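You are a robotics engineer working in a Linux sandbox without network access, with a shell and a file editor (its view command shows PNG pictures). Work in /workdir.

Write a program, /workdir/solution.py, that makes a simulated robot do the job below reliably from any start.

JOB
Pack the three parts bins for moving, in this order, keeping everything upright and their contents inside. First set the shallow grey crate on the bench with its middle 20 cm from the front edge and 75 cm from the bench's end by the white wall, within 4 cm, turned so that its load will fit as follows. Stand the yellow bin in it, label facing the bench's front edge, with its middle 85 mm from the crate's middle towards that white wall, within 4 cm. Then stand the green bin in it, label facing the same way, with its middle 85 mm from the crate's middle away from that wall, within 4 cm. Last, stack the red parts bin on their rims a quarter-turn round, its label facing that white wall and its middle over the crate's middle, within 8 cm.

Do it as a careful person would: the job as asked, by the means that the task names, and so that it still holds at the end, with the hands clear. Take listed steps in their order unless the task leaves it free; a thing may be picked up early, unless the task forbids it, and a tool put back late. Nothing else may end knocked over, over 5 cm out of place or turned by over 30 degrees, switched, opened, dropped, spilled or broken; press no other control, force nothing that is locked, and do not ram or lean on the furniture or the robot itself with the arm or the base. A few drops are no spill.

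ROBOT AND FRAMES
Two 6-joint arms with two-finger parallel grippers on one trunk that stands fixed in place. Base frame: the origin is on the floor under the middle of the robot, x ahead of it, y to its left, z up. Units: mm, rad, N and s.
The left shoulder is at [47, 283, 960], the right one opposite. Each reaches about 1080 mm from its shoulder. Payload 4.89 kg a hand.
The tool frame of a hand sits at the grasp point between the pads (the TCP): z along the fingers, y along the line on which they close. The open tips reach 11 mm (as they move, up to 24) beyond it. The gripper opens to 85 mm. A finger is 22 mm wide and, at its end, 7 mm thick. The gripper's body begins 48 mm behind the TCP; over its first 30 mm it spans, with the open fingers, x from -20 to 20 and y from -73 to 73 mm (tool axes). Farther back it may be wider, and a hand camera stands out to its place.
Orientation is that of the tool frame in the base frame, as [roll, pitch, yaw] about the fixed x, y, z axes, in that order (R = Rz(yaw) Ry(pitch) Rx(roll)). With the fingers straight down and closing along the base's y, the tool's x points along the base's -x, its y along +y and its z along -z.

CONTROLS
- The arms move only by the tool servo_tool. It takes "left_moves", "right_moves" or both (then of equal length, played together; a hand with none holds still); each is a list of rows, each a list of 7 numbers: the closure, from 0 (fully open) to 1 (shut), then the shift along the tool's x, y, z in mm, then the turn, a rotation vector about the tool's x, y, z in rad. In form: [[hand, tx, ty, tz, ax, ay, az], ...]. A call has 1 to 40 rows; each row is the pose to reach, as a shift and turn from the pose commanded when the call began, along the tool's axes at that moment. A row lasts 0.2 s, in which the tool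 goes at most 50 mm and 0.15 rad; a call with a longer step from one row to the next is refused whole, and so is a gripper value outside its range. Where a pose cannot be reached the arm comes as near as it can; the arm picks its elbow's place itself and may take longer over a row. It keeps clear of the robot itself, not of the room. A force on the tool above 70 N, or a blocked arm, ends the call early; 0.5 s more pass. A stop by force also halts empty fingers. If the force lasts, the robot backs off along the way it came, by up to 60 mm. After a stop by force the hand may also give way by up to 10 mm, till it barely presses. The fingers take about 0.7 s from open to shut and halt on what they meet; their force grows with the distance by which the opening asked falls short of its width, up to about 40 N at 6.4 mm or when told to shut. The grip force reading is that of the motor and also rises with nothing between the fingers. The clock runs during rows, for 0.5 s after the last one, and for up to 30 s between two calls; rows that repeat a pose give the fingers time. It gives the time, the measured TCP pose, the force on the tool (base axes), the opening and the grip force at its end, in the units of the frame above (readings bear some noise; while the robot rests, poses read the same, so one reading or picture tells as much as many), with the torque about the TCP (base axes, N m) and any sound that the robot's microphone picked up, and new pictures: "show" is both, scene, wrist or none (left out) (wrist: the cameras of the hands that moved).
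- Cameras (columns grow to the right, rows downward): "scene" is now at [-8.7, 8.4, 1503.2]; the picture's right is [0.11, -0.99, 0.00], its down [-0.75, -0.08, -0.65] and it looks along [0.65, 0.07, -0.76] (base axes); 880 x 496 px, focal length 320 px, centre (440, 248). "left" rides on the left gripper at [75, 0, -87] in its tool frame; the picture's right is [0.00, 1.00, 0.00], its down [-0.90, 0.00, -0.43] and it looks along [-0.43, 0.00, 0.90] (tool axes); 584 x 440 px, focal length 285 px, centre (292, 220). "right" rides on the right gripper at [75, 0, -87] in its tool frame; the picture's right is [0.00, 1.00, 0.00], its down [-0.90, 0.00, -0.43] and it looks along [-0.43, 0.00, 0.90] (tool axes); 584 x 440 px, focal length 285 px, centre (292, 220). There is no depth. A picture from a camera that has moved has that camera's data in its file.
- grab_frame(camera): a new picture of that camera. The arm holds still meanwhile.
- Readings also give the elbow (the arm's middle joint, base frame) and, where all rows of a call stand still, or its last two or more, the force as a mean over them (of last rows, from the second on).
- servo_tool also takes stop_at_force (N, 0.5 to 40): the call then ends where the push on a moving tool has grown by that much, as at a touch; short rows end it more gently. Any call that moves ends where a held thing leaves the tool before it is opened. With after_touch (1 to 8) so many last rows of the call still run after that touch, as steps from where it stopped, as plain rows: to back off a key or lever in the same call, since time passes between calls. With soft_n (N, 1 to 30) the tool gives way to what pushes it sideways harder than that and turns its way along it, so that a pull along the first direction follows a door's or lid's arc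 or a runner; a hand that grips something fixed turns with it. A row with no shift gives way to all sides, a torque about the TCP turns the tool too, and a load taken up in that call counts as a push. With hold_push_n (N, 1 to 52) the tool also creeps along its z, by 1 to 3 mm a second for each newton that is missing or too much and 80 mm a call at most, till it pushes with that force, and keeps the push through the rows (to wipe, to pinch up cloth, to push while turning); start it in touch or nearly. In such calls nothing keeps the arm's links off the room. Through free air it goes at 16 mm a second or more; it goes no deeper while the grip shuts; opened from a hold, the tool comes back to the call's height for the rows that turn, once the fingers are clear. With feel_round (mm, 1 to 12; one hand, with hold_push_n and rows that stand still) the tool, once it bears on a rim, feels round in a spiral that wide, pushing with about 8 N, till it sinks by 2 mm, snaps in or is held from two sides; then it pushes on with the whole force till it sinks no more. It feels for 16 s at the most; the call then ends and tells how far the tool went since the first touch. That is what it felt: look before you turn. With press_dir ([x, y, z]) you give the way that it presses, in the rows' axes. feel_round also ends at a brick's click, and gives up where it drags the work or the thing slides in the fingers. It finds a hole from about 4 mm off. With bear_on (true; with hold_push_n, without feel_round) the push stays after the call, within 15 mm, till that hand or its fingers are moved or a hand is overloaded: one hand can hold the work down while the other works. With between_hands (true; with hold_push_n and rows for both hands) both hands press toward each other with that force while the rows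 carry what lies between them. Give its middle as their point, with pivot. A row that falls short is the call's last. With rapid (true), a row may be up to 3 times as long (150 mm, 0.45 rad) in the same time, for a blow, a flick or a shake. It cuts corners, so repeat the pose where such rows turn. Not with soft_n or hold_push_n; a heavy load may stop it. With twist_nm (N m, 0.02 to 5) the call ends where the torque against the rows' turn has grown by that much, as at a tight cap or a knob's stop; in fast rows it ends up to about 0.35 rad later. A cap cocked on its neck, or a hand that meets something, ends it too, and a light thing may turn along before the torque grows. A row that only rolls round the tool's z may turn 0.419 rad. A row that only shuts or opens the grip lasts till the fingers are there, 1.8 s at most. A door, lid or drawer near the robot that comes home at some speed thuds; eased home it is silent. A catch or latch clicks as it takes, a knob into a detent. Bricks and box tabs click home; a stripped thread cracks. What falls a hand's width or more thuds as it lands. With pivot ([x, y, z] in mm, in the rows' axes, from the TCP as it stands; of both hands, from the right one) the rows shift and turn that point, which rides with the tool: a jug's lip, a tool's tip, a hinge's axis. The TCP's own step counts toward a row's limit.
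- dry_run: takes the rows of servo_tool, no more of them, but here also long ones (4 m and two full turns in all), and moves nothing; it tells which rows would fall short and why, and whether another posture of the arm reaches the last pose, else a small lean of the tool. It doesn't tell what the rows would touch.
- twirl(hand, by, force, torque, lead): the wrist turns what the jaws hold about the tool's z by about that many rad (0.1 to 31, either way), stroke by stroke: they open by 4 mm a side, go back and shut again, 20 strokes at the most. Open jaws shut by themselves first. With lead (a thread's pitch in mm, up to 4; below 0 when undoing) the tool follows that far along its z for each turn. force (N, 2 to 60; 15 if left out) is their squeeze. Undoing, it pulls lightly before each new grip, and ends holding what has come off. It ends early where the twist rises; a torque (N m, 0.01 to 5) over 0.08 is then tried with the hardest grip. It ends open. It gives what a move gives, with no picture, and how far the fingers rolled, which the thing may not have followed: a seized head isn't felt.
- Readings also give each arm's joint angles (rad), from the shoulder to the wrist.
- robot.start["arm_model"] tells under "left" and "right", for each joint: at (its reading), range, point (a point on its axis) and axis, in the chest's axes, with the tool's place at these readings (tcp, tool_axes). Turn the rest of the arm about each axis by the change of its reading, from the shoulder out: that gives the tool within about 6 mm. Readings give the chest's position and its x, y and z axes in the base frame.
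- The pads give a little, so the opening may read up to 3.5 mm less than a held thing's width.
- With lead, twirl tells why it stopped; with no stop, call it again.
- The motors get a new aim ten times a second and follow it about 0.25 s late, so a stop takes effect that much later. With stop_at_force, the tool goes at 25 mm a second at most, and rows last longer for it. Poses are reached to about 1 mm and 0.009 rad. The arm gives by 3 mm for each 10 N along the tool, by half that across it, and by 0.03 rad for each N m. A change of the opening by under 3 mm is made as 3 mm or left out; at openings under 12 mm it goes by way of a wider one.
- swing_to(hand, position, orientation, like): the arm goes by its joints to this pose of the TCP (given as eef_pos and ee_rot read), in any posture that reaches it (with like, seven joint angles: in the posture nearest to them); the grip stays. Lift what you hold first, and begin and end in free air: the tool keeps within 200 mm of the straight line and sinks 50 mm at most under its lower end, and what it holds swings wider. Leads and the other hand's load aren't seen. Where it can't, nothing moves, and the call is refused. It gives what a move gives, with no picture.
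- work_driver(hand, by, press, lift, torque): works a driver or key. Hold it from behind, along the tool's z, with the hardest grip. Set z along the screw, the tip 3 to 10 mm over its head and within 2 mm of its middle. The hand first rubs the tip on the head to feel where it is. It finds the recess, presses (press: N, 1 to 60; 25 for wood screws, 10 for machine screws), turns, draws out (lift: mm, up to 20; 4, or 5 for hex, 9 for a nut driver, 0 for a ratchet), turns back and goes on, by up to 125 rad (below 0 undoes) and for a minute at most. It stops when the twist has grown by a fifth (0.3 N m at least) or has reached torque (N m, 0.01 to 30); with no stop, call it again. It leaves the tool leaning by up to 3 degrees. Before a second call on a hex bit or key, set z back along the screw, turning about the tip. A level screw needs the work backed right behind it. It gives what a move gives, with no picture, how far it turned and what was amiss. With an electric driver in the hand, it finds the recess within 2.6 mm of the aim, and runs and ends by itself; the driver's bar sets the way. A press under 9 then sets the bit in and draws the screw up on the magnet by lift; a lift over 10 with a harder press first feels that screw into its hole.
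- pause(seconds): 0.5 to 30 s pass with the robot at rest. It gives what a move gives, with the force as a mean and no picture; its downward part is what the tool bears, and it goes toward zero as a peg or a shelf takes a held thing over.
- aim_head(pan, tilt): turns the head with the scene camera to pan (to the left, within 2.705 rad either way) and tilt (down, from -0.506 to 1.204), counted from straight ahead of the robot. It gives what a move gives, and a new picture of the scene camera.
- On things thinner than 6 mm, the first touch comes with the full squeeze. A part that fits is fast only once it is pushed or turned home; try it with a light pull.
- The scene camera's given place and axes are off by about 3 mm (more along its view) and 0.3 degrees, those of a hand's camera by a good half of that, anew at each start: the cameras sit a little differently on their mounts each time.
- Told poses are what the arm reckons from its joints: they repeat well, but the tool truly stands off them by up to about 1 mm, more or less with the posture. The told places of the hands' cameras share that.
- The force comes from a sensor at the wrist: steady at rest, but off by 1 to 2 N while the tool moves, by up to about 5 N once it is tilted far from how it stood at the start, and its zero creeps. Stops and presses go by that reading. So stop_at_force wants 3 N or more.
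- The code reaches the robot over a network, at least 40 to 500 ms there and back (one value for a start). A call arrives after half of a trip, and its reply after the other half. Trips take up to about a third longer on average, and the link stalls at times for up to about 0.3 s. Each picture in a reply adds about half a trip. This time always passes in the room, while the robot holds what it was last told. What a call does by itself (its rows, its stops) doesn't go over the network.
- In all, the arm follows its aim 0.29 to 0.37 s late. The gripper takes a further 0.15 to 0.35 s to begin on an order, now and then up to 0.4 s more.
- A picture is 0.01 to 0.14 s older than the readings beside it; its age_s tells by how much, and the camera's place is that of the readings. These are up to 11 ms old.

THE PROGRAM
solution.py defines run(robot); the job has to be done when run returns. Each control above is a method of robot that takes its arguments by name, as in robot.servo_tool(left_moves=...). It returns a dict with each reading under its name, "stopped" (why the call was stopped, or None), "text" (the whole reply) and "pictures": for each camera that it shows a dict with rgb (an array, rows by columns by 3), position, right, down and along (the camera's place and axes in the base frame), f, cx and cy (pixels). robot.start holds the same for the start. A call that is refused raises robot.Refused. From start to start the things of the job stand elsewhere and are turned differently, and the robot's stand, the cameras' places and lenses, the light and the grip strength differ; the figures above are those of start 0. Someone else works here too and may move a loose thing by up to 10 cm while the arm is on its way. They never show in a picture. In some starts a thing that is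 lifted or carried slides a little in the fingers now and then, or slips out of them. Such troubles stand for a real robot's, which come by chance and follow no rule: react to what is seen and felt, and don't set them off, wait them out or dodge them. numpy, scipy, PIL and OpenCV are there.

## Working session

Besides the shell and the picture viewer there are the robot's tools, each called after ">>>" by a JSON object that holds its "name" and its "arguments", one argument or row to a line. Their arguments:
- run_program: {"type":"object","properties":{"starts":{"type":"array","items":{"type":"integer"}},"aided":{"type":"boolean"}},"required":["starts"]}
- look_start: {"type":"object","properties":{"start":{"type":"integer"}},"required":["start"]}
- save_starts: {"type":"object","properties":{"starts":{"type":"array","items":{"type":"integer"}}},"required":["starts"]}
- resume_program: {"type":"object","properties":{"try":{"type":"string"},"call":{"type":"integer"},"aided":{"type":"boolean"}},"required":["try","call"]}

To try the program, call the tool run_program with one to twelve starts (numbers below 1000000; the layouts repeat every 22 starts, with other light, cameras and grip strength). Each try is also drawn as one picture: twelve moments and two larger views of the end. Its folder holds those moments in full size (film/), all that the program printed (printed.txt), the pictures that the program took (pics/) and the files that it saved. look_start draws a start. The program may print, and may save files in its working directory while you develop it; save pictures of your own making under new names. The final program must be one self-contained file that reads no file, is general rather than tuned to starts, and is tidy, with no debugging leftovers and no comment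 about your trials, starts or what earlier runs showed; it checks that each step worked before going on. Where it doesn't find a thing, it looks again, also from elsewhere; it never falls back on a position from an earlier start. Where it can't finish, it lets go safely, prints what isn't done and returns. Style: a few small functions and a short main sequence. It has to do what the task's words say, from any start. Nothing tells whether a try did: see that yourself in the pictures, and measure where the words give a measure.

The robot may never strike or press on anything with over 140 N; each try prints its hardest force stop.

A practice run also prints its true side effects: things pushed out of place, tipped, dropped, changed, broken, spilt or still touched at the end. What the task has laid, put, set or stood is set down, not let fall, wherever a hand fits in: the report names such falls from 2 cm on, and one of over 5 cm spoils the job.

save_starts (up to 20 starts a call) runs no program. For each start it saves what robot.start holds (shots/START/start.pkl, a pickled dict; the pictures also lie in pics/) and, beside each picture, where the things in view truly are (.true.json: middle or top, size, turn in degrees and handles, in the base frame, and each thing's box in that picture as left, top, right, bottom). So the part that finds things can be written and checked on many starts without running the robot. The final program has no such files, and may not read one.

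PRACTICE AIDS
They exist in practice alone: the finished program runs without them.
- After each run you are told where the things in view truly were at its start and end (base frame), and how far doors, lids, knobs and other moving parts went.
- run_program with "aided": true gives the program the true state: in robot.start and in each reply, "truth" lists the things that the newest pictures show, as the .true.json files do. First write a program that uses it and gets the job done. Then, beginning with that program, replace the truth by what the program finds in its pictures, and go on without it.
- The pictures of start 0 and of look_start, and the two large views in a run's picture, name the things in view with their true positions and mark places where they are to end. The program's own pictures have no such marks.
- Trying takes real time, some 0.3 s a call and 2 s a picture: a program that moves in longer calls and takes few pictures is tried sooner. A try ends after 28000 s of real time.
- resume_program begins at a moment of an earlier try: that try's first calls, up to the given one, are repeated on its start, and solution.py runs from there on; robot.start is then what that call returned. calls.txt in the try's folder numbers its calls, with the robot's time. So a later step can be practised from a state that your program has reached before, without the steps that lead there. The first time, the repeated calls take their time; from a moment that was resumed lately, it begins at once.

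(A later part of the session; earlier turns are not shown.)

```bash
cd /workdir/dev; wc -l see.py act.py hook.py; cat see.py
```

```text
  298 see.py
  368 act.py
   98 hook.py
  764 total
"""Pack three parts bins into a shallow crate.

Lengths are in mm and angles in rad, in the base frame.  A pose is the array
[x, y, z, yaw]: the middle of a thing's underside and the way its long axis
points (a bin's label end).  The bench's pose is its front corner by the white
wall, with yaw pointing away from the front edge.
"""
import functools
import itertools
import math

import cv2
import numpy as np
from scipy.ndimage import map_coordinates
from scipy.spatial.transform import Rotation

BENCH_Z = 850.
BIN = np.array([117.5, 75., 125.])      # half length, half width, height
CRATE = np.array([202., 157., 122.])
BIN_WALL, CRATE_RIM, CRATE_FLOOR = 3., 11., 5.
HUES = {'yellow': (33, 68, .45), 'green': (68, 165, .3), 'red': (-15, 25, .5)}   # hue range, least saturation

# In the order of packing: the crate's place on the bench, then the bins' places in the crate, with x to the back.
# The red bin sits towards the back so that it bears on the rear rims too, not just on the two middle ones.
PLACES = {'crate': np.array([200, 750, 0, math.pi / 2]),
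          'yellow': np.array([-5, -85, CRATE_FLOOR, math.pi]),
          'green': np.array([-5, 85, CRATE_FLOOR, math.pi]),
          'red': np.array([50, 0, CRATE_FLOOR + BIN[2], -math.pi / 2])}

SHOULDERS = {'left': np.array([60., 420., 960.]), 'right': np.array([60., -420., 960.])}
PARKED = {'left': np.array([380., 280., 1330., 0.]), 'right': np.array([380., -280., 1330., 0.])}
OPENINGS = {'crate': (30, 24), 'bin': (22, 13)}     # to take hold, to let go
LIGHTEST = {'crate': 6., 'bin': 2.2}                # N; a hand that bears less has not lifted it
FIRST_LIFT = np.array([0, 0, 35., 0])
HEAD_TILT = .75
TRIES = 6


# ---------------------------------------------------------------- geometry

def wrap(angle, period=2 * math.pi):
    return (angle + period / 2) % period - period / 2


def turned(yaw):
    return Rotation.from_euler('z', yaw).as_matrix()


def compose(pose, local):
    """The pose that lies at `local` in the axes of `pose`."""
    return np.append(pose[:3] + turned(pose[3]) @ local[:3], pose[3] + local[3])


def relative(pose, other):
    """`other` in the axes of `pose`."""
    return np.append((other[:3] - pose[:3]) @ turned(pose[3]), wrap(other[3] - pose[3]))


def rectangle(x0, x1, y0, y1, z):
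    return np.array([[x0, y0, z], [x1, y0, z], [x1, y1, z], [x0, y1, z]], float)


def upright(x0, y0, x1, y1, z0, z1):
    return np.array([[x0, y0, z0], [x1, y1, z0], [x1, y1, z1], [x0, y0, z1]], float)


def placed(poses, points):
    """Points given in a thing's own axes, in the base frame, for one pose or many."""
    poses = np.asarray(poses)[..., None, :]
    cos, sin = np.cos(poses[..., 3]), np.sin(poses[..., 3])
    x, y, z = points.T
    return poses[..., :3] + np.stack([cos * x - sin * y, sin * x + cos * y, 0 * cos + z], -1)


def lattice(*axes):
    return np.stack(np.meshgrid(*axes, indexing='ij'), -1).reshape(-1, len(axes)).astype(float)


def outline(size, spacing, inset=0.):
    """Points along the four sides of a thing's top, short of its corners, and the way out at each."""
    a, b, h = size
    sides = [(lattice(np.arange(20 - a, a - 19, spacing), [side * (b - inset)], [h]), [0, side, 0]) for side in (-1, 1)]
    sides += [(lattice([side * (a - inset)], np.arange(20 - b, b - 19, spacing), [h]), [side, 0, 0]) for side in (-1, 1)]
    return np.vstack([points for points, _ in sides]), np.vstack([[out] * len(points) for points, out in sides])


def distance(pose, size, points):
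    """How far points lie outside a thing's outline in plan; negative inside."""
    beyond = np.abs((points[..., :2] - pose[:2]) @ turned(pose[3])[:2, :2]) - size[:2]
    return np.linalg.norm(np.maximum(beyond, 0), axis=-1) + np.minimum(beyond.max(-1), 0)


def at_height(pose, height):
    return np.array([pose[0], pose[1], height, pose[3]])


def between(corners, stride):
    """Evenly spaced poses along straight legs, a stride apart at most; 300 mm count as a turn of 1 rad."""
    path = [corners[0]]
    for a, b in zip(corners, corners[1:]):
        count = math.ceil(max(np.linalg.norm((b - a)[:3]), 300 * abs(b[3] - a[3])) / stride)
        path += [a + (b - a) * k / count for k in range(1, count + 1)]


def kind(name):
    return 'crate' if name == 'crate' else 'bin'


def title(name):
    return name if name == 'crate' else name + ' bin'


def top_of(name, pose):
    return pose[2] + (CRATE if name == 'crate' else BIN)[2]


# ---------------------------------------------------------------- seeing

def project(view, points):
    rays = points - view['position']
    scale = view['f'] / np.maximum(rays @ view['along'], 1.)
    return np.stack([view['cx'] - .5 + scale * (rays @ view['right']),
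                     view['cy'] - .5 + scale * (rays @ view['down'])], -1)


def sample(view, image, points):
    return map_coordinates(image, np.moveaxis(project(view, points), -1, 0)[::-1], order=1, cval=np.nan)


def hidden(view):
    """Where a hand camera's picture is taken up by its own fingers."""
    mask = np.zeros(view['rgb'].shape[:2], np.uint8)
    if view['opening'] is not None:
        gap = .0043 * view['opening'] - .03
        finger = np.array([[gap, .07], [gap + .13, .07], [gap + .25, .3], [gap + .45, .3], [1.3, .5], [1.3, 1],
                           [0, 1], [0, .65], [gap, .65]])
        for side in (-1, 1):
            cv2.fillPoly(mask, [np.int32(finger * [side, 1] * view['f'] + [view['cx'], view['cy']])], 1)
    return mask > 0


def colour_masks(view):
    hue, saturation, value = cv2.split(cv2.cvtColor(
        cv2.GaussianBlur(view['rgb'], (0, 0), .7).astype(np.float32) / 255, cv2.COLOR_RGB2HSV))
    hue = wrap(hue, 360)
    return {colour: (hue > low) & (hue < high) & (saturation > least) & (value > .1)
            for colour, (low, high, least) in HUES.items()}


def brightness(views, channel, without=()):
    """Each view with the log of one of its channels; NaN on the fingers and on the given colours."""
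    sights = []
    for view in views:
        light, masks = np.log(cv2.GaussianBlur(view['rgb'][..., channel] + 15., (0, 0), .8)), colour_masks(view)
        light[sum((masks[colour] for colour in without), hidden(view)) > 0] = np.nan
        sights.append((view, light))
    return sights


def step(sights, poses, points, across):
    """How much brighter it grows across a line of points: 1 for a clear edge all along it, in one view."""
    total = 0
    for view, light in sights:
        before, after = (sample(view, light, placed(poses, points + side * across)) for side in (-1, 1))
        total += np.nan_to_num(np.tanh((after - before) / .35)).mean(-1)
    return total


def best(trials):
    return max(trials, key=lambda trial: trial[0])


def leaders(trials, count):
    return [place for _, place in sorted(trials, key=lambda trial: -trial[0])[:count]]


def climb(score, start, steps, rounds):
    """Pattern search for the greatest score; gives that score and its place."""
    top, place, steps = score(start), start, np.diag(steps)[np.flatnonzero(steps)]
    for _ in range(rounds):
        while (trial := best((score(place + shift), place + shift) for shift in (*steps, *-steps)))[0] > top:
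            top, place = trial
        steps = steps / 2
    return top, place


def find_edge(views):
    """The bench's front edge, where the dark top meets the red floor; None if that isn't seen."""
    edges = lattice(np.arange(300, 800, 2), [0], [BENCH_Z], np.radians(np.arange(-8, 8.1, .25)))
    line = lattice([0], np.arange(-800, 800, 20), [0])
    scores = step(brightness(views, 0, ['yellow']), edges, line, np.array([-4, 0, 0]))
    NOTE('edge', scores.max())
    return edges[scores.argmax()] if scores.max() > .4 else None


def find_corner(views, edge):
    """The bench's corner, where the dark top ends against a plain wall; None if that isn't seen."""
    corners = np.array([compose(edge, np.array([0, y, 0, 0])) for y in range(-1100, -400, 2)])
    sights, line = brightness(views, 2, HUES), lattice(np.arange(5, 650, 5), [0], [0])
    scores = step(sights, corners, line, np.array([0, -6, 0]))
    beyond = placed(corners, lattice(np.arange(5, 650, 15), np.arange(-120, -19, 10), [0]))
    for view, light in sights:
        rough = np.hypot(*np.gradient(light)) > .06
        scores -= np.nan_to_num(sample(view, rough.astype(float), beyond)).mean(-1)
    rival = scores[np.abs(corners[:, 1] - corners[scores.argmax(), 1]) > 30].max()
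    NOTE('corner', scores.max(), rival)
    return corners[scores.argmax()] if scores.max() > rival + .15 else None


def crate_guesses(sights):
    """The best matches of the rim's two edges to the edges in a plan view at the rim's height."""
    cell, xs, ys = 4, np.arange(200, 1250, 4), np.arange(-700, 900, 4)
    edges = 0
    for view, light in sights:
        plan_view = sample(view, light, lattice(xs, ys, [BENCH_Z + CRATE[2]])).reshape(len(xs), -1)
        slope = np.nan_to_num(np.dstack(np.gradient(plan_view))) * 6
        edges = edges + slope / np.hypot(1, np.linalg.norm(slope, axis=2, keepdims=True))
    (outer, out), (inner, _) = outline(CRATE, 6), outline(CRATE, 6, CRATE_RIM)
    matches, half = [], 65
    for yaw in np.radians(np.arange(0, 180, 2)):
        pattern = np.zeros((2 * half + 1, 2 * half + 1, 2), np.float32)
        for points, sign in ((outer, -1), (inner, .7)):
            rows, cols, _ = np.rint(placed([0, 0, 0, yaw], points) / cell).astype(int).T + half
            pattern[rows, cols] = sign * placed([0, 0, 0, yaw], out)[:, :2]
        _, score, _, (col, row) = cv2.minMaxLoc(cv2.matchTemplate(np.float32(edges), pattern, cv2.TM_CCORR))
        matches.append((score, np.array([xs[row + half], ys[col + half], BENCH_Z, yaw])))
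    return leaders(matches, 5)


def fit_crate(sights, guess):
    """Fits the rim, a band that is brighter than what lies to either side, and gives the score and the pose.

    The cameras don't quite agree, so the scene camera gets a fit of its own, which only adds to the score.
    """
    (outer, out), (inner, _) = outline(CRATE, 8), outline(CRATE, 8, CRATE_RIM)

    def fit(group):
        return climb(lambda pose: step(group, pose, outer, -3 * out) + .7 * step(group, pose, inner, 3 * out),
                     guess, [4, 4, 0, .016], 4)

    score, pose = fit([(view, light) for view, light in sights if view['opening'] is not None])
    return score + fit([(view, light) for view, light in sights if view['opening'] is None])[0], pose


def find_crate(views, least):
    """The crate, wherever it stands on the bench; None if no fit scores at least this much."""
    sights = brightness(views, 2, ['red'])
    score, pose = best(fit_crate(sights, guess) for guess in crate_guesses(sights))
    NOTE('crate', score)
    return pose if score > least else None


def bin_evidence(view, colour, bench):
    """Positive on the bin's colour, negative elsewhere, and nought where a pixel can't tell."""
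    masks = colour_masks(view)
    evidence = np.where(masks[colour], 1, np.where(sum(masks.values()), -.3, -1)).astype(np.float32)
    rows, cols = np.indices(evidence.shape)[..., None] + .5
    rays = view['along'] * view['f'] + (cols - view['cx']) * view['right'] + (rows - view['cy']) * view['down']
    on_top = view['position'] + rays * (BENCH_Z - view['position'][2]) / np.minimum(rays[..., 2:], -1)
    maybe_floor = masks['red'] & ((on_top - bench[:3]) @ turned(bench[3])[:, 0] < 8)
    evidence[hidden(view) | maybe_floor & (colour == 'red')] = 0
    return evidence


def draw_bin(view, pose):
    """A bin at this pose as the camera would see it: 1 on its walls, -1 on its label."""
    a, b, h = BIN - [1, 1, 0]
    faces = [rectangle(-a, a, -b, b, 0), upright(-a, -b, -a, b, 0, h), upright(a, -b, a, b, 0, 65)]
    faces += [upright(*ends, 0, h) for y in (-b, b) for ends in ((-a, y, a, y), (a, y, a, .82 * y))]
    corners = placed(pose, np.vstack(faces + [upright(a, -54, a, 54, 32, 56)]))
    *walls, label = np.int32(np.clip(project(view, corners), -2e4, 2e4).reshape(-1, 4, 2) * 16)
    drawing = np.zeros(view['rgb'].shape[:2], np.float32)
    for wall in walls:
        cv2.fillConvexPoly(drawing, wall, 1, shift=4)
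    if (view['position'] - pose[:3]) @ [math.cos(pose[3]), math.sin(pose[3]), 0] > a:
        cv2.fillConvexPoly(drawing, label, -1, shift=4)
    return drawing


def agreement(sights, pose):
    return sum(float(np.vdot(draw_bin(view, pose), evidence)) for view, evidence in sights)


def find_bin(sights, heights):
    """The bin that the evidence shows standing upright at one of these heights; None if it isn't seen so."""
    guesses = []
    for height in heights:
        places = lattice(np.arange(400, 1000, 20), np.arange(-1000, 1100, 20), [height], [0])
        core = placed(places, lattice(*[np.arange(-75, 76, 25)] * 2, [80]))
        middle = places[sum(np.nan_to_num(sample(*sight, core)).sum(-1) for sight in sights).argmax()]
        guesses += [middle + [0, 0, 0, yaw] for yaw in np.radians(np.arange(0, 360, 45))]
    fit = functools.partial(agreement, sights)
    guesses = leaders((climb(fit, guess, [24, 24, 0, .24], 3) for guess in guesses), 4)
    score, pose = best(climb(fit, guess, [4, 4, 0, .04], 4) for guess in guesses)
    around = sum((evidence[cv2.dilate(draw_bin(view, pose), np.ones((61, 61))) > 0] > 0).sum() for view, evidence in sights)
    NOTE('bin', score, score / max(around, 1))
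    return pose if score > max(1500, .6 * around) else None
```

```bash
cd /workdir/dev; cat act.py; cat hook.py
```

```text
# ---------------------------------------------------------------- the arms

class Failed(Exception):
    pass


def heading(hand, pose):
    """The direction of the arm's plane when its fingers point down at this pose."""
    x, y = pose[:2] - SHOULDERS[hand][:2]
    offset = math.asin(min(1, 134 / math.hypot(x, y)))
    return math.atan2(y, x) + (offset if hand == 'left' else -offset)


def spare_reach(hand, pose):
    """How far the arm is from being stretched out when its fingers point down at this pose."""
    x, y, z = pose[:3] - SHOULDERS[hand]
    return 817 - math.hypot(math.sqrt(max(0, x * x + y * y - 134 ** 2)) - 100, z + 242)


def unwound(hand, pose):
    """The same pose, with the yaw counted so that the wrist is nearest to the middle of its range."""
    ahead = heading(hand, pose)
    return np.append(pose[:3], ahead + wrap(pose[3] - ahead))


class Arms:
    """Moves the hands with their fingers pointing down; at yaw 0 they close along the base's y."""

    def __init__(self, robot):
        self.robot, self.reading = robot, robot.start
        self.closure = dict.fromkeys(SHOULDERS, 0.)

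    def tool(self, hand):
        return (np.array(self.reading[hand + '_eef_pos']),
                Rotation.from_euler('xyz', self.reading[hand + '_ee_rot']).as_matrix())

    def pose(self, hand):
        position, axes = self.tool(hand)
        return unwound(hand, np.append(position, math.atan2(-axes[0, 1], axes[1, 1])))

    def holding(self):
        return [hand for hand in SHOULDERS if self.closure[hand] == 1 and self.reading[hand + '_gripper_width'] > 1]

    def load(self, hands):
        return -sum(self.reading[hand + '_ft_force'][2] for hand in hands)

    def row(self, hand, pose):
        position, axes = self.tool(hand)
        turn = Rotation.from_matrix(axes.T @ turned(pose[3]) @ np.diag([-1., 1., -1.]))
        return [self.closure[hand], *((pose[:3] - position) @ axes).tolist(), *turn.as_rotvec().tolist()]

    def follow(self, paths, **options):
        """Takes the hands through their poses together; tells why it stopped early, if it did."""
        count = max(map(len, paths.values()), default=0)
        for first in range(0, count, 20):
            rows = {hand + '_moves': [self.row(hand, path[min(k, len(path) - 1)])
                                      for k in range(first, min(first + 20, count))] for hand, path in paths.items()}
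            self.reading = self.robot.servo_tool(**rows, **options)
            if self.reading['stopped']:
                return self.reading['stopped']
        return None

    def go(self, goals, stride=25., **options):
        return self.follow({hand: between([self.pose(hand), unwound(hand, goal)], stride)[1:]
                            for hand, goal in goals.items()}, **options)

    def travel(self, goals, height):
        """Moves empty hands to their goals, going sideways no lower than the given height."""
        paths = {}
        for hand, goal in goals.items():
            ends = self.pose(hand), unwound(hand, goal)
            if np.abs((ends[1] - ends[0]) * [1, 1, 1, 200]).max() > 4:
                paths[hand] = between([ends[0], *(at_height(end, max(end[2], height)) for end in ends), ends[1]], 40)[1:]
        if stopped := self.follow(paths):
            raise Failed(f'an arm was held up ({stopped})')

    def jaws(self, hands, opening):
        closure = 1 - opening / 85
        rows = {hand + '_moves': [[closure] + [0] * 6] for hand in hands if self.closure[hand] != closure}
        if rows:
            self.closure.update(dict.fromkeys(hands, closure))
            self.reading = self.robot.servo_tool(**rows)

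    def views(self, hands):
        """New pictures from the scene camera and from these hands."""
        return [dict(self.robot.grab_frame(camera=camera)['pictures'][camera],
                     opening=self.reading.get(camera + '_gripper_width')) for camera in ('scene', *hands)]


# ---------------------------------------------------------------- planning

def finger_room(tool, opening, others):
    """The gap between the fingers, which widen from 15 mm above the grasp point, and the nearest other thing."""
    line, gaps = placed(tool, lattice([-14, 0, 14], [0], [0])), [100.]
    for name, pose in others.items():
        above = top_of(name, pose) - tool[2]
        if above > -30:
            gap = np.abs(distance(pose, CRATE - CRATE_RIM / 2, line)) - CRATE_RIM / 2 if name == 'crate' \
                else distance(pose, BIN, line)
            gaps.append(gap.min() - opening / 2 - (13 if above < 15 else min(24 + .55 * above, 62)))
    return min(gaps)


def tool_path(hand, path, grip):
    tools = np.array([compose(pose, grip) for pose in path])
    tools[:, 3] += unwound(hand, tools[0])[3] - tools[0, 3]
    return tools


def grip_cost(hand, tools, openings, others):
    """How awkward this way is for the hand; infinite where it can't be done."""
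    reach = min(spare_reach(hand, tool) for tool in tools)
    twist = max(abs(tool[3] - heading(hand, tool)) for tool in tools)
    room = min(finger_room(tools[0], openings[0], others), finger_room(tools[-1], openings[1], others))
    if reach < 4 or twist > 2.95 or room < 0:
        return math.inf
    return max(0, 45 - reach) + 3 * max(0, 12 - room) + 3 * twist


def crate_path(start, goal, bench, bins):
    """A low way that turns the crate near the front edge, as clear of the bins as can be; with its least gap."""
    rims = np.vstack([placed(pose, np.vstack([outline(BIN, 20)[0], rectangle(*BIN[[0, 0, 1, 1, 2]] * [-1, 1, -1, 1, 1])]))
                      for pose in bins.values()])
    ways = []
    for share in np.linspace(0, 1, 7):
        via = compose(bench, np.array([130, relative(bench, goal + share * (start - goal))[1], 0, 0]))
        turning = [np.append(via[:3], pose[3]) for pose in (start, goal)] if abs(goal[3] - start[3]) > .2 else []
        path = np.array([start, *between([start, *turning, goal], 25) + FIRST_LIFT, goal])
        gaps = np.array([distance(pose, CRATE, rims).min() for pose in path])
        ways.append((np.minimum(gaps, 40).mean() + gaps.min(), gaps.min(), path))
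    return best(ways)[1:]


def crate_plans(start, goal, bench, bins):
    """Ways to carry the crate by its rim, with one hand on either side of its middle."""
    a, b, h = CRATE - [CRATE_RIM / 2, CRATE_RIM / 2, 14]
    grips = [*lattice(np.arange(-150, 151, 30), [-b, b], [h], [0, math.pi]),
             *lattice([-a, a], np.arange(-105, 106, 30), [h], [-math.pi / 2, math.pi / 2])]
    least = wrap(goal[3] - start[3], math.pi)
    for turn in (least, least - math.copysign(math.pi, least)):
        gap, path = crate_path(start, np.append(goal[:3], start[3] + turn), bench, bins)
        options = [[(cost, grip, tools) for grip in grips for tools in [tool_path(hand, path, grip)]
                    if (cost := grip_cost(hand, tools, OPENINGS['crate'], bins)) < math.inf] for hand in SHOULDERS]
        for (cost_l, grip_l, left), (cost_r, grip_r, right) in itertools.product(*options):
            span = np.linalg.norm((grip_l - grip_r)[:2])
            if span > 290 and (left - right)[:, 1].min() > 100:
                off_middle = abs(np.cross(grip_l[:3], grip_r[:3])[2]) / span
                yield (cost_l + cost_r + off_middle + 10 * max(0, 10 - gap) + 10 * abs(turn),
                       path, {'left': left, 'right': right})


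def bin_plans(start, goal, others):
    """Ways to carry a bin by the middle of a side wall; a deep grip and a high way leave room for a slide."""
    tallest = max(top_of(name, pose) for name, pose in others.items())
    for hand, along, side, depth, flip, clearance in itertools.product(
            SHOULDERS, (-5, -30, 20), (-1, 1), (32, 22, 14), (0, math.pi), (55, 40, 25)):
        grip = np.array([along, side * (BIN[1] - BIN_WALL / 2), BIN[2] - depth, flip])
        turn = unwound(hand, compose(goal, grip))[3] - unwound(hand, compose(start, grip))[3]
        end = np.append(goal[:3], start[3] + turn)
        aloft = [at_height(pose, max(tallest + clearance, start[2] + FIRST_LIFT[2])) for pose in (start, end)]
        path = np.array([start, *between([start + FIRST_LIFT, *aloft], 25), end])
        tools = tool_path(hand, path, grip)
        cost = grip_cost(hand, tools, OPENINGS['bin'], others)
        yield cost + 8 * abs(turn) + abs(along + 5) - depth - 2 * clearance, path, {hand: tools}


def goal_of(scene, name):
    if name == 'crate':
        return compose(scene['bench'], PLACES[name])
    crate, ahead = scene['crate'], scene['bench'][3]
    return compose(np.append(crate[:3], ahead + wrap(crate[3] - ahead - math.pi / 2, math.pi)), PLACES[name])


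def plan(scene, name):
    """The thing's way to its place, and the ways of the hands that carry it."""
    others = {other: scene[other] for other in PLACES if other != name}
    plans = crate_plans(scene[name], goal_of(scene, name), scene['bench'], others) if name == 'crate' \
        else bin_plans(scene[name], goal_of(scene, name), others)
    cost, path, tools = min(plans, key=lambda plan: plan[0], default=(math.inf, None, None))
    if cost == math.inf:
        raise Failed('no grip on it is within reach')
    NOTE('plan', cost, path[:, 2].max(), np.degrees(path[-1, 3] - path[0, 3]), *[x for t in tools.values() for x in relative(path[0], t[0])])
    return path, tools


# ---------------------------------------------------------------- looking

def safe_height(scene):
    return max(top_of(name, scene[name]) for name in PLACES) + 45


def bin_sights(scene, colour, views):
    return [(view, bin_evidence(view, colour, scene['bench'])) for view in views]


def find(scene, name, views):
    if name == 'crate':
        return find_crate(views, 1.3)
    heights = [BENCH_Z, BENCH_Z + PLACES['red'][2]] if name == 'red' else [BENCH_Z]
    pose = find_bin(bin_sights(scene, name, views), heights)
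    if pose is not None and pose[2] == BENCH_Z and distance(scene['crate'], CRATE, pose) < 0:
        pose[2] += CRATE_FLOOR
    return pose


def survey(arms):
    """The poses of the bench, the crate and the bins, from more and more viewpoints till all are found."""
    views, scene = [], {}
    for shift, pan in ((0, 0), (-180, -.5), (180, .5), (-90, -.8)):
        arms.travel({hand: pose + [0, shift, 0, 0] for hand, pose in PARKED.items()}, 1150)
        arms.robot.aim_head(pan=pan, tilt=HEAD_TILT)
        views += arms.views(PARKED)
        edge = find_edge([view for view in views if view['opening'] is not None])
        for name in ('bench', *PLACES):
            if edge is not None and name not in scene:
                pose = find_corner(views, edge) if name == 'bench' else find(scene, name, views)
                if pose is None:
                    break
                scene[name] = pose
        if len(scene) > len(PLACES):
            if pan:
                arms.robot.aim_head(pan=0, tilt=HEAD_TILT)
            return scene
    raise Failed('the bench, the crate and the three bins were not all found')


def look_at(arms, scene, name):
    """Finds a thing anew from above, trying other viewpoints if need be."""
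    hand, other = ('left', 'right') if scene[name][1] > 0 else ('right', 'left')
    arms.travel({other: PARKED[other]}, safe_height(scene))
    for x, y in ((0, 0), (-90, 70), (-90, -70), (-180, 0)):
        viewpoint = np.array([scene[name][0] + x - 90 * (name == 'crate'), max(scene[name][1] + y, scene['bench'][1] + 130), 1250, 0])
        while spare_reach(hand, viewpoint) < 15:
            viewpoint[:2] += .02 * (SHOULDERS[hand] - viewpoint[:3])[:2]
        arms.travel({hand: viewpoint}, safe_height(scene))
        arms.jaws(SHOULDERS, 85)
        if (pose := find(scene, name, arms.views([hand]))) is not None:
            packed = [c for c in HUES if name == 'crate' and distance(scene[name], CRATE, scene[c]) < -40]
            scene[name] = pose
            scene.update({colour: goal_of(scene, colour) for colour in packed})
            return
    raise Failed(f'the {title(name)} is not to be seen standing upright')


def is_at(name, pose, target, length, width):
    """Whether a pose is square to the target, and no further off than this along and across it."""
    x, y, z, yaw = relative(target, pose)
    return math.hypot(x / length, y / width, z / 10) < 1 and abs(wrap(yaw, math.pi * (1 if name == 'crate' else 2))) < .1


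def crate_still_there(scene, views, slack):
    pose = find_crate(views, .7)
    return pose is not None and is_at('crate', pose, scene['crate'], slack, slack)


def bin_still_there(scene, colour, views):
    fit = functools.partial(agreement, bin_sights(scene, colour, views))
    score, pose = climb(fit, scene[colour], [8, 8, 0, .04], 3)
    NOTE('hover', score, *relative(scene[colour], pose))
    return score > 1500 and is_at(colour, pose, scene[colour], 22, 9)


def slide(scene, colour, view, pose):
    """How far a bin that should hang at this pose has slid along the wall by which it is held."""
    sights = bin_sights(scene, colour, [view])
    _, shift = climb(lambda shift: agreement(sights, compose(pose, shift)), np.zeros(4), [8, 0, 8, 0], 3)
    NOTE('slide', *shift)
    return compose(pose, shift * [abs(shift[0]) > 15, 0, 0, 0]) - pose


# ---------------------------------------------------------------- handling

def stage(tools, index):
    return {hand: way[index] for hand, way in tools.items()}


def pick_up(arms, scene, name, tools):
    """Comes down astride the wall, grips it and lifts a little; tells whether the thing hangs in the hands."""
    clear, hover = safe_height(scene), top_of(name, scene[name]) + 45
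    arms.travel({hand: PARKED[hand] for hand in SHOULDERS if hand not in tools}, clear)
    arms.travel({hand: at_height(way[0], hover) for hand, way in tools.items()}, clear)
    arms.jaws(tools, OPENINGS[kind(name)][0])
    views = arms.views(tools)
    if not (crate_still_there(scene, views, 9) if name == 'crate' else bin_still_there(scene, name, views)):
        return False
    if arms.go(stage(tools, 0), stop_at_force=8):
        return False
    empty, wall = arms.load(tools), CRATE_RIM if name == 'crate' else BIN_WALL
    arms.jaws(tools, 0)
    return (all(-2 < arms.reading[hand + '_gripper_width'] - wall < 4 for hand in tools)
            and not arms.go(stage(tools, 1), 9) and arms.load(tools) - empty > LIGHTEST[kind(name)])


def lower(arms, targets):
    """Takes the load over its place and down till it bears; tells whether it got all the way down."""
    targets = {hand: targets[hand] for hand in arms.holding()}
    if arms.go({hand: at_height(pose, arms.pose(hand)[2]) for hand, pose in targets.items()}):
        targets = {hand: at_height(arms.pose(hand), targets[hand][2]) for hand in arms.holding()}
    arms.go({hand: pose - [0, 0, 8, 0] for hand, pose in targets.items()}, stop_at_force=9)
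    return all(arms.pose(hand)[2] < targets[hand][2] + 45 for hand in arms.holding())


def carry(arms, scene, name, path, tools):
    """Carries the lifted thing to its place and sets it down; tells whether it got there."""
    if arms.follow({hand: way[2:-1] for hand, way in tools.items()}):
        return False
    if name == 'crate':
        return lower(arms, stage(tools, -1))
    views = arms.views(tools)
    if not crate_still_there(scene, views, 25):
        return False
    shift = slide(scene, name, views[0], path[-2])
    if lower(arms, {hand: way[-1] - shift for hand, way in tools.items()}):
        return True
    arms.go(stage(tools, -2))
    return False


def let_go(arms, opening, height):
    """Opens any shut fingers a little and draws the hands up to this height."""
    arms.jaws([hand for hand in SHOULDERS if arms.closure[hand] == 1], opening)
    arms.go({hand: at_height(arms.pose(hand), height) for hand in SHOULDERS if arms.pose(hand)[2] < height - 4}, 15)


def move(arms, scene, name):
    """One try at taking a thing to its place.  If that fails, a bin goes back and the crate straight down."""
    path, tools = plan(scene, name)
    if pick_up(arms, scene, name, tools) and carry(arms, scene, name, path, tools):
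        scene[name] = path[-1]
    elif name == 'crate':
        lower(arms, {hand: at_height(arms.pose(hand), way[0, 2]) for hand, way in tools.items()})
    else:
        lower(arms, stage(tools, 0))
    let_go(arms, OPENINGS[kind(name)][1], top_of(name, scene[name]) + 35)


def put(arms, scene, name, slack=18):
    """Moves a thing till it is seen standing in its place, and the crate still in its own."""
    for tries_left in range(TRIES, -1, -1):
        look_at(arms, scene, name)
        if is_at(name, scene[name], goal_of(scene, name), slack, slack):
            return
        if tries_left:
            move(arms, scene, name)
            if name != 'crate':
                put(arms, scene, 'crate', slack=25)
    raise Failed(f'the {title(name)} did not get to its place in {TRIES} tries')


def give_up(arms):
    """Sets down whatever is held, straight below, and lets go of it."""
    lower(arms, {hand: at_height(arms.pose(hand), BENCH_Z + 85) for hand in SHOULDERS})
    let_go(arms, OPENINGS['crate'][1], min(arms.pose(hand)[2] for hand in SHOULDERS) + 65)


def run(robot):
    arms, to_do = Arms(robot), list(PLACES)
    try:
        scene = survey(arms)
        for name in PLACES:
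            put(arms, scene, name)
            to_do.remove(name)
        arms.travel(PARKED, safe_height(scene))
    except (Failed, robot.Refused) as trouble:
        print(f'Not done: {", ".join(map(title, to_do)) or "parking the arms"}; {trouble}.')
        give_up(arms)


# ---------------------------------------------------------------- dev
import sys, pickle
np.set_printoptions(precision=1, suppress=True, linewidth=200)
LINES, TRUE, RECORD = [], {}, []
def NOTE(name, *v): LINES.append(f'    note {name} ' + ' '.join('%.2f' % x for x in v))
def stack():
    f, names, name = sys._getframe(2), [], ''
    while f:
        if f.f_code.co_name in ('survey', 'look_at', 'pick_up', 'lower', 'carry', 'let_go', 'move', 'put'):
            names.append(f.f_code.co_name); name = name or f.f_locals.get('name', '')
        f = f.f_back
    return (names[0] if names else 'run'), name
def true_pose(n): return TRUE[n][:4] - [0, 0, top_of(n, np.zeros(4)) / 2, 0]
class Spy:
    def __init__(self, robot):
        self.robot, self.start, self.Refused, self.t, self.n, self.rel, self.shut = robot, robot.start, robot.Refused, 0, 0, None, False
    def say(self, *a):
        text = ' '.join(map(str, a)); print(f'{self.t:.0f}', text); LINES.append('!! ' + text)
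    def truth(self, r, tag, name):
        held = name if tag in ('carry', 'lower') or tag == 'pick_up' and self.shut else None
        T = [x for x in r.get('truth', []) if x['name'] in ('parts bin', 'shallow crate')]
        bins = [x for x in T if x['name'] == 'parts bin']
        for x in T:
            p = np.array([*x['centre'], np.radians(x['yaw'] - 90), x['tilt']])
            if x['name'] == 'shallow crate': n = 'crate'
            elif len(bins) == 3: n = list(HUES)[[b is x for b in bins].index(True)]
            elif len(TRUE) < 4: continue
            else:
                n = min(HUES, key=lambda c: np.linalg.norm(TRUE[c][:3] - p[:3]))
                if held in HUES and np.linalg.norm(TRUE[n][:3] - p[:3]) > 8: n = held
            if n in TRUE and np.abs(TRUE[n] - p).max() > 0:
                LINES.append(f"    TRUE {n} {p[:3]} {np.degrees(wrap(p[3])):.0f} tilt {p[4]}")
                if n != held and np.linalg.norm(TRUE[n][:3] - p[:3]) > 5: self.say(tag, name, 'MOVED', n, p[:3] - TRUE[n][:3], round(np.degrees(wrap(p[3] - TRUE[n][3]))))
            TRUE[n] = p
    def __getattr__(self, method):
        def call(**k):
            tag, name = stack()
            r = getattr(self.robot, method)(**k); self.n += 1
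            was = self.shut
            if method == 'servo_tool': self.shut = any(k[x][0][0] == 1 for x in k if x.endswith('_moves'))
            self.truth(r, tag, name)
            if method == 'servo_tool':
                self.t = r['time']; hands = [h for h in SHOULDERS if h + '_moves' in k]
                LINES.append(f"{self.n} {self.t:.1f} {tag} {name} " + ' '.join(f"{h[0]} {np.array(r[h+'_eef_pos'])} F{r[h+'_ft_force']} M{r[h+'_moment']} w{r[h+'_gripper_width']}/{r[h+'_gripper_force']}" for h in hands) + f" {(r['stopped'] or '')[:90]}")
                if r['stopped'] and not (tag == 'lower' and 'as was asked' in r['stopped']): self.say(tag, name, 'STOP', r['stopped'][:70], [r[h + '_eef_pos'][2] for h in hands])
                if name in TRUE and tag in ('pick_up', 'carry', 'lower'):
                    rel = np.array([relative(true_pose(name), np.append(r[h + '_eef_pos'], 0))[:3] for h in hands])
                    if not was: self.rel = dict(zip(hands, rel)); self.last = 0
                    else:
                        e = rel - [self.rel[h] for h in hands]; LINES.append(f'    INHAND {e.ravel()} tilt {TRUE[name][4]}')
                        if np.abs(e).max() > self.last + 7 or TRUE[name][4] > 5: self.say(tag, name, 'SLID', e.ravel(), 'tilt', TRUE[name][4]); self.last = np.abs(e).max()
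            return r
        return call
_find, _views, _run, _corner = find, Arms.views, run, find_corner
def find(scene, name, views):
    p = _find(scene, name, views)
    if p is None: SPY.say(*stack(), 'NOT FOUND', name)
    elif name in TRUE:
        e = p - true_pose(name); e[3] = np.degrees(wrap(e[3], np.pi if name == 'crate' else 2 * np.pi))
        LINES.append(f'    SEEN {name} err {e}')
        if np.abs(e[:3]).max() > 14 or abs(e[3]) > 5: SPY.say(*stack(), 'SEEN BAD', name, e)
    else: LINES.append(f'    SEEN {name} {p}')
    return p
def find_corner(views, edge):
    p = _corner(views, edge); LINES.append(f'    BENCH {p}')
    return p
def views(self, hands):
    v = _views(self, hands); tag, name = stack()
    RECORD.append(dict(tag=tag, name=name, views=[dict(x, rgb=cv2.imencode('.png', x['rgb'])[1]) for x in v], true={k: x.copy() for k, x in TRUE.items()}, reading={k: x for k, x in self.reading.items() if k != 'pictures'}))
    return v
Arms.views = views
_move, _pick, _carry = move, pick_up, carry
FAKE, FAKED, RNG = False, set(), None
def move(arms, scene, name):
    if FAKE and name not in FAKED:
        FAKED.add(name); a, d = RNG.uniform(0, 6.3), RNG.choice([15, 25, 40, 70, 100])
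        shift = np.array([d * math.cos(a), d * math.sin(a), 0, RNG.choice([0, 0, .2, -.2])]); SPY.say('FAKE', name, shift)
        old = scene[name]; scene[name] = old + shift
        try: plan(scene, name)
        except Failed: scene[name] = old
    _move(arms, scene, name)
def pick_up(arms, scene, name, tools):
    ok = _pick(arms, scene, name, tools)
    if not ok: SPY.say('pick failed', name, 'z', [round(arms.pose(h)[2]) for h in tools])
    return ok
def carry(arms, scene, name, path, tools):
    ok = _carry(arms, scene, name, path, tools)
    if not ok: SPY.say('carry failed', name)
    return ok
def run(robot):
    global SPY, RNG
    RNG = np.random.default_rng(int(robot.start['left_eef_pos'][0] * 10))
    SPY = Spy(robot)
    try: _run(SPY)
    finally:
        open('log.txt', 'w').write('\n'.join(LINES)); pickle.dump(RECORD, open('rec.pkl', 'wb'))
```

```bash
cd /workdir; ls; ls runs 2>/dev/null | tail -30; f=$(find . -name log.txt | grep -E '010' | grep 88 | head -1); echo $f; grep -nE 'crate' $f | cut -c1-260 | head -90
```

```text
dev
pics
runs
shots
solution.py
start0
view
007_start68
007_start69
007_start70
007_start71
007_start72
007_start73
007_start74
007_start75
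007_start76
008_start0
009_start71
009_start76
009_start77
009_start78
009_start79
009_start80
009_start81
009_start82
009_start83
009_start84
009_start85
009_start86
010_start88
010_start89
010_start90
010_start91
010_start92
010_start93
010_start94
010_start95
./runs/010_start88/log.txt
5:    note crate 2.12
6:    SEEN crate err [ 3.  -3.   0.  -0.1]
13:6 8.1 look_at crate l [ 628.  228. 1249.] F[0.0, 0.0, 0.4] M[-0.01, -0.02, 0.01] w85.1/0.0 
14:    note crate 2.09
15:    SEEN crate err [ 6.5 -3.5  0.  -0. ]
16:!! FAKE crate [-31.8  62.4   0.    0.2]
19:9 13.6 pick_up crate l [ 879.3  342.3 1017.1] F[-0.6, -0.4, -0.5] M[0.03, -0.09, 0.03] w85.1/0.0 r [ 500.4  234.9 1017.6] F[0.5, -0.4, 0.6] M[0.06, 0.09, 0.01] w85.1/0.2 
20:10 15.6 pick_up crate l [ 879.4  342.3 1016.9] F[0.1, -0.3, -0.7] M[0.03, 0.02, 0.03] w29.6/0.1 r [ 500.7  234.8 1016.7] F[0.4, -0.2, 0.5] M[0.03, 0.06, 0.01] w30.0/0.0 
21:    note crate 0.85
22:!! pick failed crate z [1017, 1017]
23:14 20.9 look_at crate r [ 380.1 -279.7 1330.9] F[0.4, 0.0, 0.0] M[0.01, 0.09, 0.0] w30.0/0.1 
24:15 24.0 look_at crate l [ 599.6  288.6 1249.6] F[0.0, 0.1, 0.4] M[-0.02, 0.01, 0.01] w29.6/0.1 
25:16 25.8 look_at crate l [ 599.7  288.5 1249.6] F[0.4, 0.4, 0.2] M[-0.05, 0.06, 0.01] w84.7/0.0 r [ 380.8 -279.7 1331.6] F[0.7, 0.1, -0.1] M[-0.02, 0.1, 0.01] w85.1/0.1 
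26:    note crate 2.09
27:    SEEN crate err [ 1.  -2.5  0.   0.1]
29:19 30.5 pick_up crate l [ 866.1  379.1 1017.8] F[0.4, -0.2, 0.3] M[0.02, 0.08, 0.0] w84.7/0.0 r [ 564.4   76.2 1015.5] F[0.6, -0.3, 0.7] M[0.04, 0.09, 0.0] w85.1/0.0 
30:20 32.4 pick_up crate l [ 866.4  378.8 1017.8] F[0.3, -0.4, 0.4] M[0.04, 0.05, 0.0] w29.6/0.1 r [ 564.5   75.9 1015.6] F[0.4, -0.3, 0.6] M[0.04, 0.07, 0.0] w29.6/0.0 
31:    note crate 1.14
32:24 36.7 pick_up crate l [865.7 379.5 958.1] F[-0.3, 0.2, 1.0] M[-0.05, -0.05, 0.03] w29.6/0.0 r [566.2  75.8 958.2] F[0.6, 0.1, 0.6] M[-0.01, 0.11, 0.02] w29.6/0.0 
33:    TRUE crate [715. 228. 911.] -180 tilt 0.0
34:25 38.2 pick_up crate l [865.8 379.7 958.1] F[1.0, 0.8, 1.4] M[-0.24, 0.42, -0.03] w10.3/41.7 r [566.2  76.  958.3] F[-0.7, 1.0, 0.1] M[0.13, -0.41, 0.12] w10.6/41.4 
35:    TRUE crate [714. 228. 944.] -180 tilt 0.0
36:26 39.8 pick_up crate l [865.3 379.3 991.4] F[1.7, 0.3, -4.1] M[-0.54, 0.23, 0.02] w10.6/42.2 r [566.1  75.6 991.9] F[-0.5, 0.0, -5.0] M[0.37, 0.06, 0.1] w10.6/41.7 
38:    TRUE crate [623. 117. 929.] -167 tilt 5.0
39:27 42.3 carry crate l [735.6 294.1 993. ] F[-0.3, -1.0, -6.9] M[0.77, -0.13, -0.16] w10.6/41.7 r [519.9 -72.9 995.9] F[-0.2, 0.3, 1.3] M[-0.02, 0.04, 0.01] w0.0/34.2 stopped in row 10 (right hand): the held thing left the tool; the commanded pose is now th
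40:!! carry crate STOP stopped in row 10 (right hand): the held thing left the tool; the comm [993.0, 995.9]
42:!! carry crate SLID [ 1.2  4.5 16.9 -5.6  9.8 19.6] tilt 5.0
43:!! carry failed crate
44:    TRUE crate [621. 114. 911.] -167 tilt 0.0
45:28 44.8 lower crate l [735.5 294.3 958.4] F[0.1, 0.3, -3.9] M[-0.2, -0.23, 0.1] w10.6/41.6 stopped in row 2 (left hand): the force on the tool changed by as much as was asked; the c
47:29 46.2 let_go crate l [735.7 294.1 958.2] F[0.0, 0.1, 0.3] M[-0.05, -0.01, 0.01] w24.3/0.0 r [520.1 -72.9 995.9] F[-0.1, -0.4, -0.3] M[0.05, 0.01, 0.0] w23.9/0.1 
48:30 47.8 let_go crate l [ 735.5  294.2 1007.2] F[0.4, 0.2, -0.3] M[-0.03, 0.05, 0.01] w24.3/0.0 r [ 520.3  -73.  1007.3] F[0.2, -0.1, -0.4] M[0.01, 0.04, -0.01] w23.9/0.1 
49:31 50.7 look_at crate r [ 380.5 -280.1 1330.3] F[0.2, -0.3, -0.5] M[0.02, 0.06, 0.0] w23.9/0.1 
50:32 53.1 look_at crate l [ 626.3  227.5 1249.9] F[-0.1, 0.4, -0.3] M[-0.07, -0.02, 0.01] w23.9/0.1 
51:33 54.8 look_at crate l [ 626.3  227.1 1250.3] F[0.0, 1.2, 0.1] M[-0.18, 0.0, 0.01] w85.1/0.1 r [ 380.6 -280.1 1330.2] F[0.5, -0.3, -0.7] M[0.05, 0.1, 0.0] w85.1/0.0 
52:    note crate 1.99
53:    SEEN crate err [ 4.  -2.   0.  -0.2]
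55:36 59.1 pick_up crate l [ 793.5  257.9 1016.9] F[0.2, -0.1, 1.2] M[0.01, 0.03, 0.01] w85.1/0.0 r [ 457.5  -33.9 1016.9] F[0.3, -0.6, 0.1] M[0.07, 0.06, 0.02] w85.1/0.1 
56:37 61.0 pick_up crate l [ 793.5  257.9 1016.9] F[0.5, 0.0, 0.8] M[0.0, 0.07, 0.01] w30.4/0.2 r [ 457.6  -33.9 1017. ] F[0.2, -0.3, 0.2] M[0.03, 0.03, 0.02] w30.0/0.1 
57:    note crate 1.26
58:41 65.3 pick_up crate l [793.5 258.  957.8] F[-0.6, -0.2, 0.4] M[0.03, -0.09, 0.01] w30.4/0.1 r [456.6 -34.1 958.1] F[0.5, -0.1, 0.2] M[0.02, 0.09, 0.01] w30.0/0.1 
59:    TRUE crate [624. 115. 911.] -167 tilt 0.0
60:42 66.8 pick_up crate l [793.5 258.5 957.9] F[0.8, 1.8, 0.5] M[0.03, 0.0, 0.02] w10.6/42.2 r [456.1 -34.7 958.3] F[-2.0, -1.4, 0.3] M[-0.11, -0.05, 0.03] w10.6/42.5 
61:    TRUE crate [621. 114. 927.] -167 tilt 4.0
62:43 68.4 pick_up crate l [793.2 257.7 991.9] F[2.2, 0.9, 0.1] M[0.06, 0.11, 0.09] w11.0/11.3 r [456.2 -33.5 989.2] F[-1.4, -0.7, -6.8] M[-0.74, 0.79, 0.14] w11.0/41.8 
64:!! pick_up crate SLID [-2.7  0.4 18.  -3.5 -1.4 14.9] tilt 4.0
65:    TRUE crate [667.  78. 935.] -90 tilt 6.0
66:44 73.2 carry crate l [558.8 277.7 994.1] F[2.0, -2.9, -1.2] M[-0.22, -0.31, -0.01] w11.0/41.9 r [ 768.1 -116.1 1002.3] F[-2.5, 3.2, -6.7] M[-0.56, 0.02, 0.2] w12.5/41.0 
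68:!! carry crate SLID [-2.3 -6.5 12.2 -3.2 -7.  20. ] tilt 6.0
69:    TRUE crate [701.  49. 930.] -91 tilt 5.0
70:45 74.5 carry crate l [594.1 248.5 993.5] F[1.5, -2.1, 3.0] M[0.04, 0.3, -0.23] w11.0/42.0 r [ 802.6 -146.2  992.3] F[-1.7, 3.8, -6.4] M[-0.64, -0.44, 0.21] w11.0/41.7 
72:46 75.5 lower crate l [593.8 248.4 993.6] F[-0.7, 0.4, 4.1] M[-0.12, 0.54, -0.34] w11.0/41.6 r [ 802.1 -146.5  993. ] F[-0.3, 2.0, -6.5] M[-0.73, -0.57, 0.04] w11.0/41.3 
74:    TRUE crate [700.  49. 928.] -91 tilt 5.0
75:47 76.7 lower crate l [594.1 248.9 993.1] F[-1.6, 0.2, 0.1] M[-0.27, -0.59, -0.18] w11.0/41.3 r [ 801.6 -147.   989.8] F[0.9, 0.5, -5.7] M[-0.5, 0.47, -0.05] w11.0/41.5 stopped in row 1 (left hand): the force on the tool changed by as much as was asked; the
77:    TRUE crate [700.  52. 911.] -90 tilt 0.0
78:!! let_go crate MOVED crate [  0.   3. -17.] 1
79:48 78.0 let_go crate l [594.2 248.7 993. ] F[0.6, 0.8, 0.1] M[-0.1, 0.12, 0.0] w23.6/0.1 r [ 802.  -146.6  989.7] F[0.4, 0.1, 0.5] M[-0.02, 0.08, 0.01] w23.6/0.0 
80:49 79.2 let_go crate l [ 594.6  248.6 1007.1] F[0.7, 0.2, -0.6] M[-0.03, 0.1, 0.0] w23.6/0.0 r [ 801.7 -146.4 1007.7] F[0.5, 0.1, -0.5] M[-0.02, 0.07, -0.01] w23.6/0.0 
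81:50 82.9 look_at crate r [ 381.4 -279.9 1331. ] F[0.7, 0.0, -0.2] M[0.02, 0.13, 0.0] w23.6/0.1 
82:51 85.5 look_at crate l [ 607.1   51.3 1250. ] F[1.3, 0.8, -0.3] M[-0.13, 0.18, 0.01] w23.6/0.1 
83:52 87.3 look_at crate l [ 607.1   51.3 1250.2] F[0.9, 0.1, 0.1] M[-0.02, 0.13, -0.01] w85.1/0.1 r [ 381.6 -280.2 1331.1] F[0.5, 0.1, -0.6] M[-0.01, 0.09, 0.0] w85.1/0.1 
84:    note crate 1.88
85:    SEEN crate err [ 3.5 -3.   0.  -0.1]
97:63 101.1 look_at crate r [ 378.1 -279.6 1328.7] F[0.7, -0.3, -0.3] M[0.04, 0.12, 0.0] w21.7/0.0 
98:64 103.7 look_at crate l [ 613.6   49.5 1251.6] F[0.4, -0.5, -0.2] M[0.04, 0.05, 0.01] w85.1/0.1 
99:65 105.5 look_at crate r [ 378.7 -279.6 1328.7] F[0.3, 0.1, 0.3] M[-0.02, 0.05, 0.0] w85.1/0.1 
100:    note crate 1.88
101:    SEEN crate err [ 4.  -3.   0.  -0.2]
119:    note crate 1.13
129:86 143.2 look_at crate r [ 381.5 -282.2 1330.5] F[0.0, -0.1, -0.4] M[0.02, 0.01, 0.01] w12.9/0.0 
130:87 145.7 look_at crate l [ 613.6   48.9 1249.7] F[0.4, 0.5, -0.6] M[-0.09, 0.05, 0.02] w85.1/0.1 
131:88 147.7 look_at crate r [ 381.7 -281.9 1330.3] F[-0.4, -0.1, -0.3] M[0.01, -0.04, 0.0] w85.1/0.1 
132:    note crate 2.14
133:    SEEN crate err [ 3.  -3.5  0.  -0.7]
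149:103 170.8 look_at crate l [ 612.    49.6 1252.5] F[0.3, -0.1, 0.0] M[0.0, 0.06, 0.0] w21.7/0.0 
150:104 173.3 look_at crate l [ 612.    48.5 1251.7] F[0.3, 0.7, 0.3] M[-0.11, 0.04, 0.02] w85.1/0.1 
151:    note crate 2.13
152:    SEEN crate err [ 3.5 -3.   0.  -0.5]
172:    note crate 1.14
183:125 212.2 look_at crate l [ 612.9   49.5 1249.9] F[0.2, 0.8, -0.4] M[-0.14, 0.03, 0.0] w12.9/0.0 
184:126 214.6 look_at crate l [ 612.8   49.5 1250. ] F[0.5, 0.5, -0.3] M[-0.09, 0.06, 0.01] w85.1/0.1 
185:    note crate 2.24
186:    SEEN crate err [ 3.  -3.   0.  -0.5]
201:140 231.2 look_at crate r [ 380.2 -279.8 1329.9] F[0.4, 0.3, -0.9] M[-0.03, 0.08, 0.0] w21.7/0.0 
202:141 233.7 look_at crate l [ 612.3   47.9 1250.5] F[0.5, 0.1, -0.5] M[-0.05, 0.07, 0.0] w85.1/0.0 
203:142 235.7 look_at crate r [ 380.5 -279.7 1329.9] F[0.2, -0.1, -0.5] M[0.01, 0.04, 0.0] w85.1/0.1 
204:    note crate 2.24
205:    SEEN crate err [ 3.5 -3.5  0.  -0.8]
227:    note crate 1.39
238:164 272.6 look_at crate r [ 379.7 -279.1 1330. ] F[-0.1, 0.5, -0.1] M[-0.07, 0.03, -0.01] w12.9/0.0 
```

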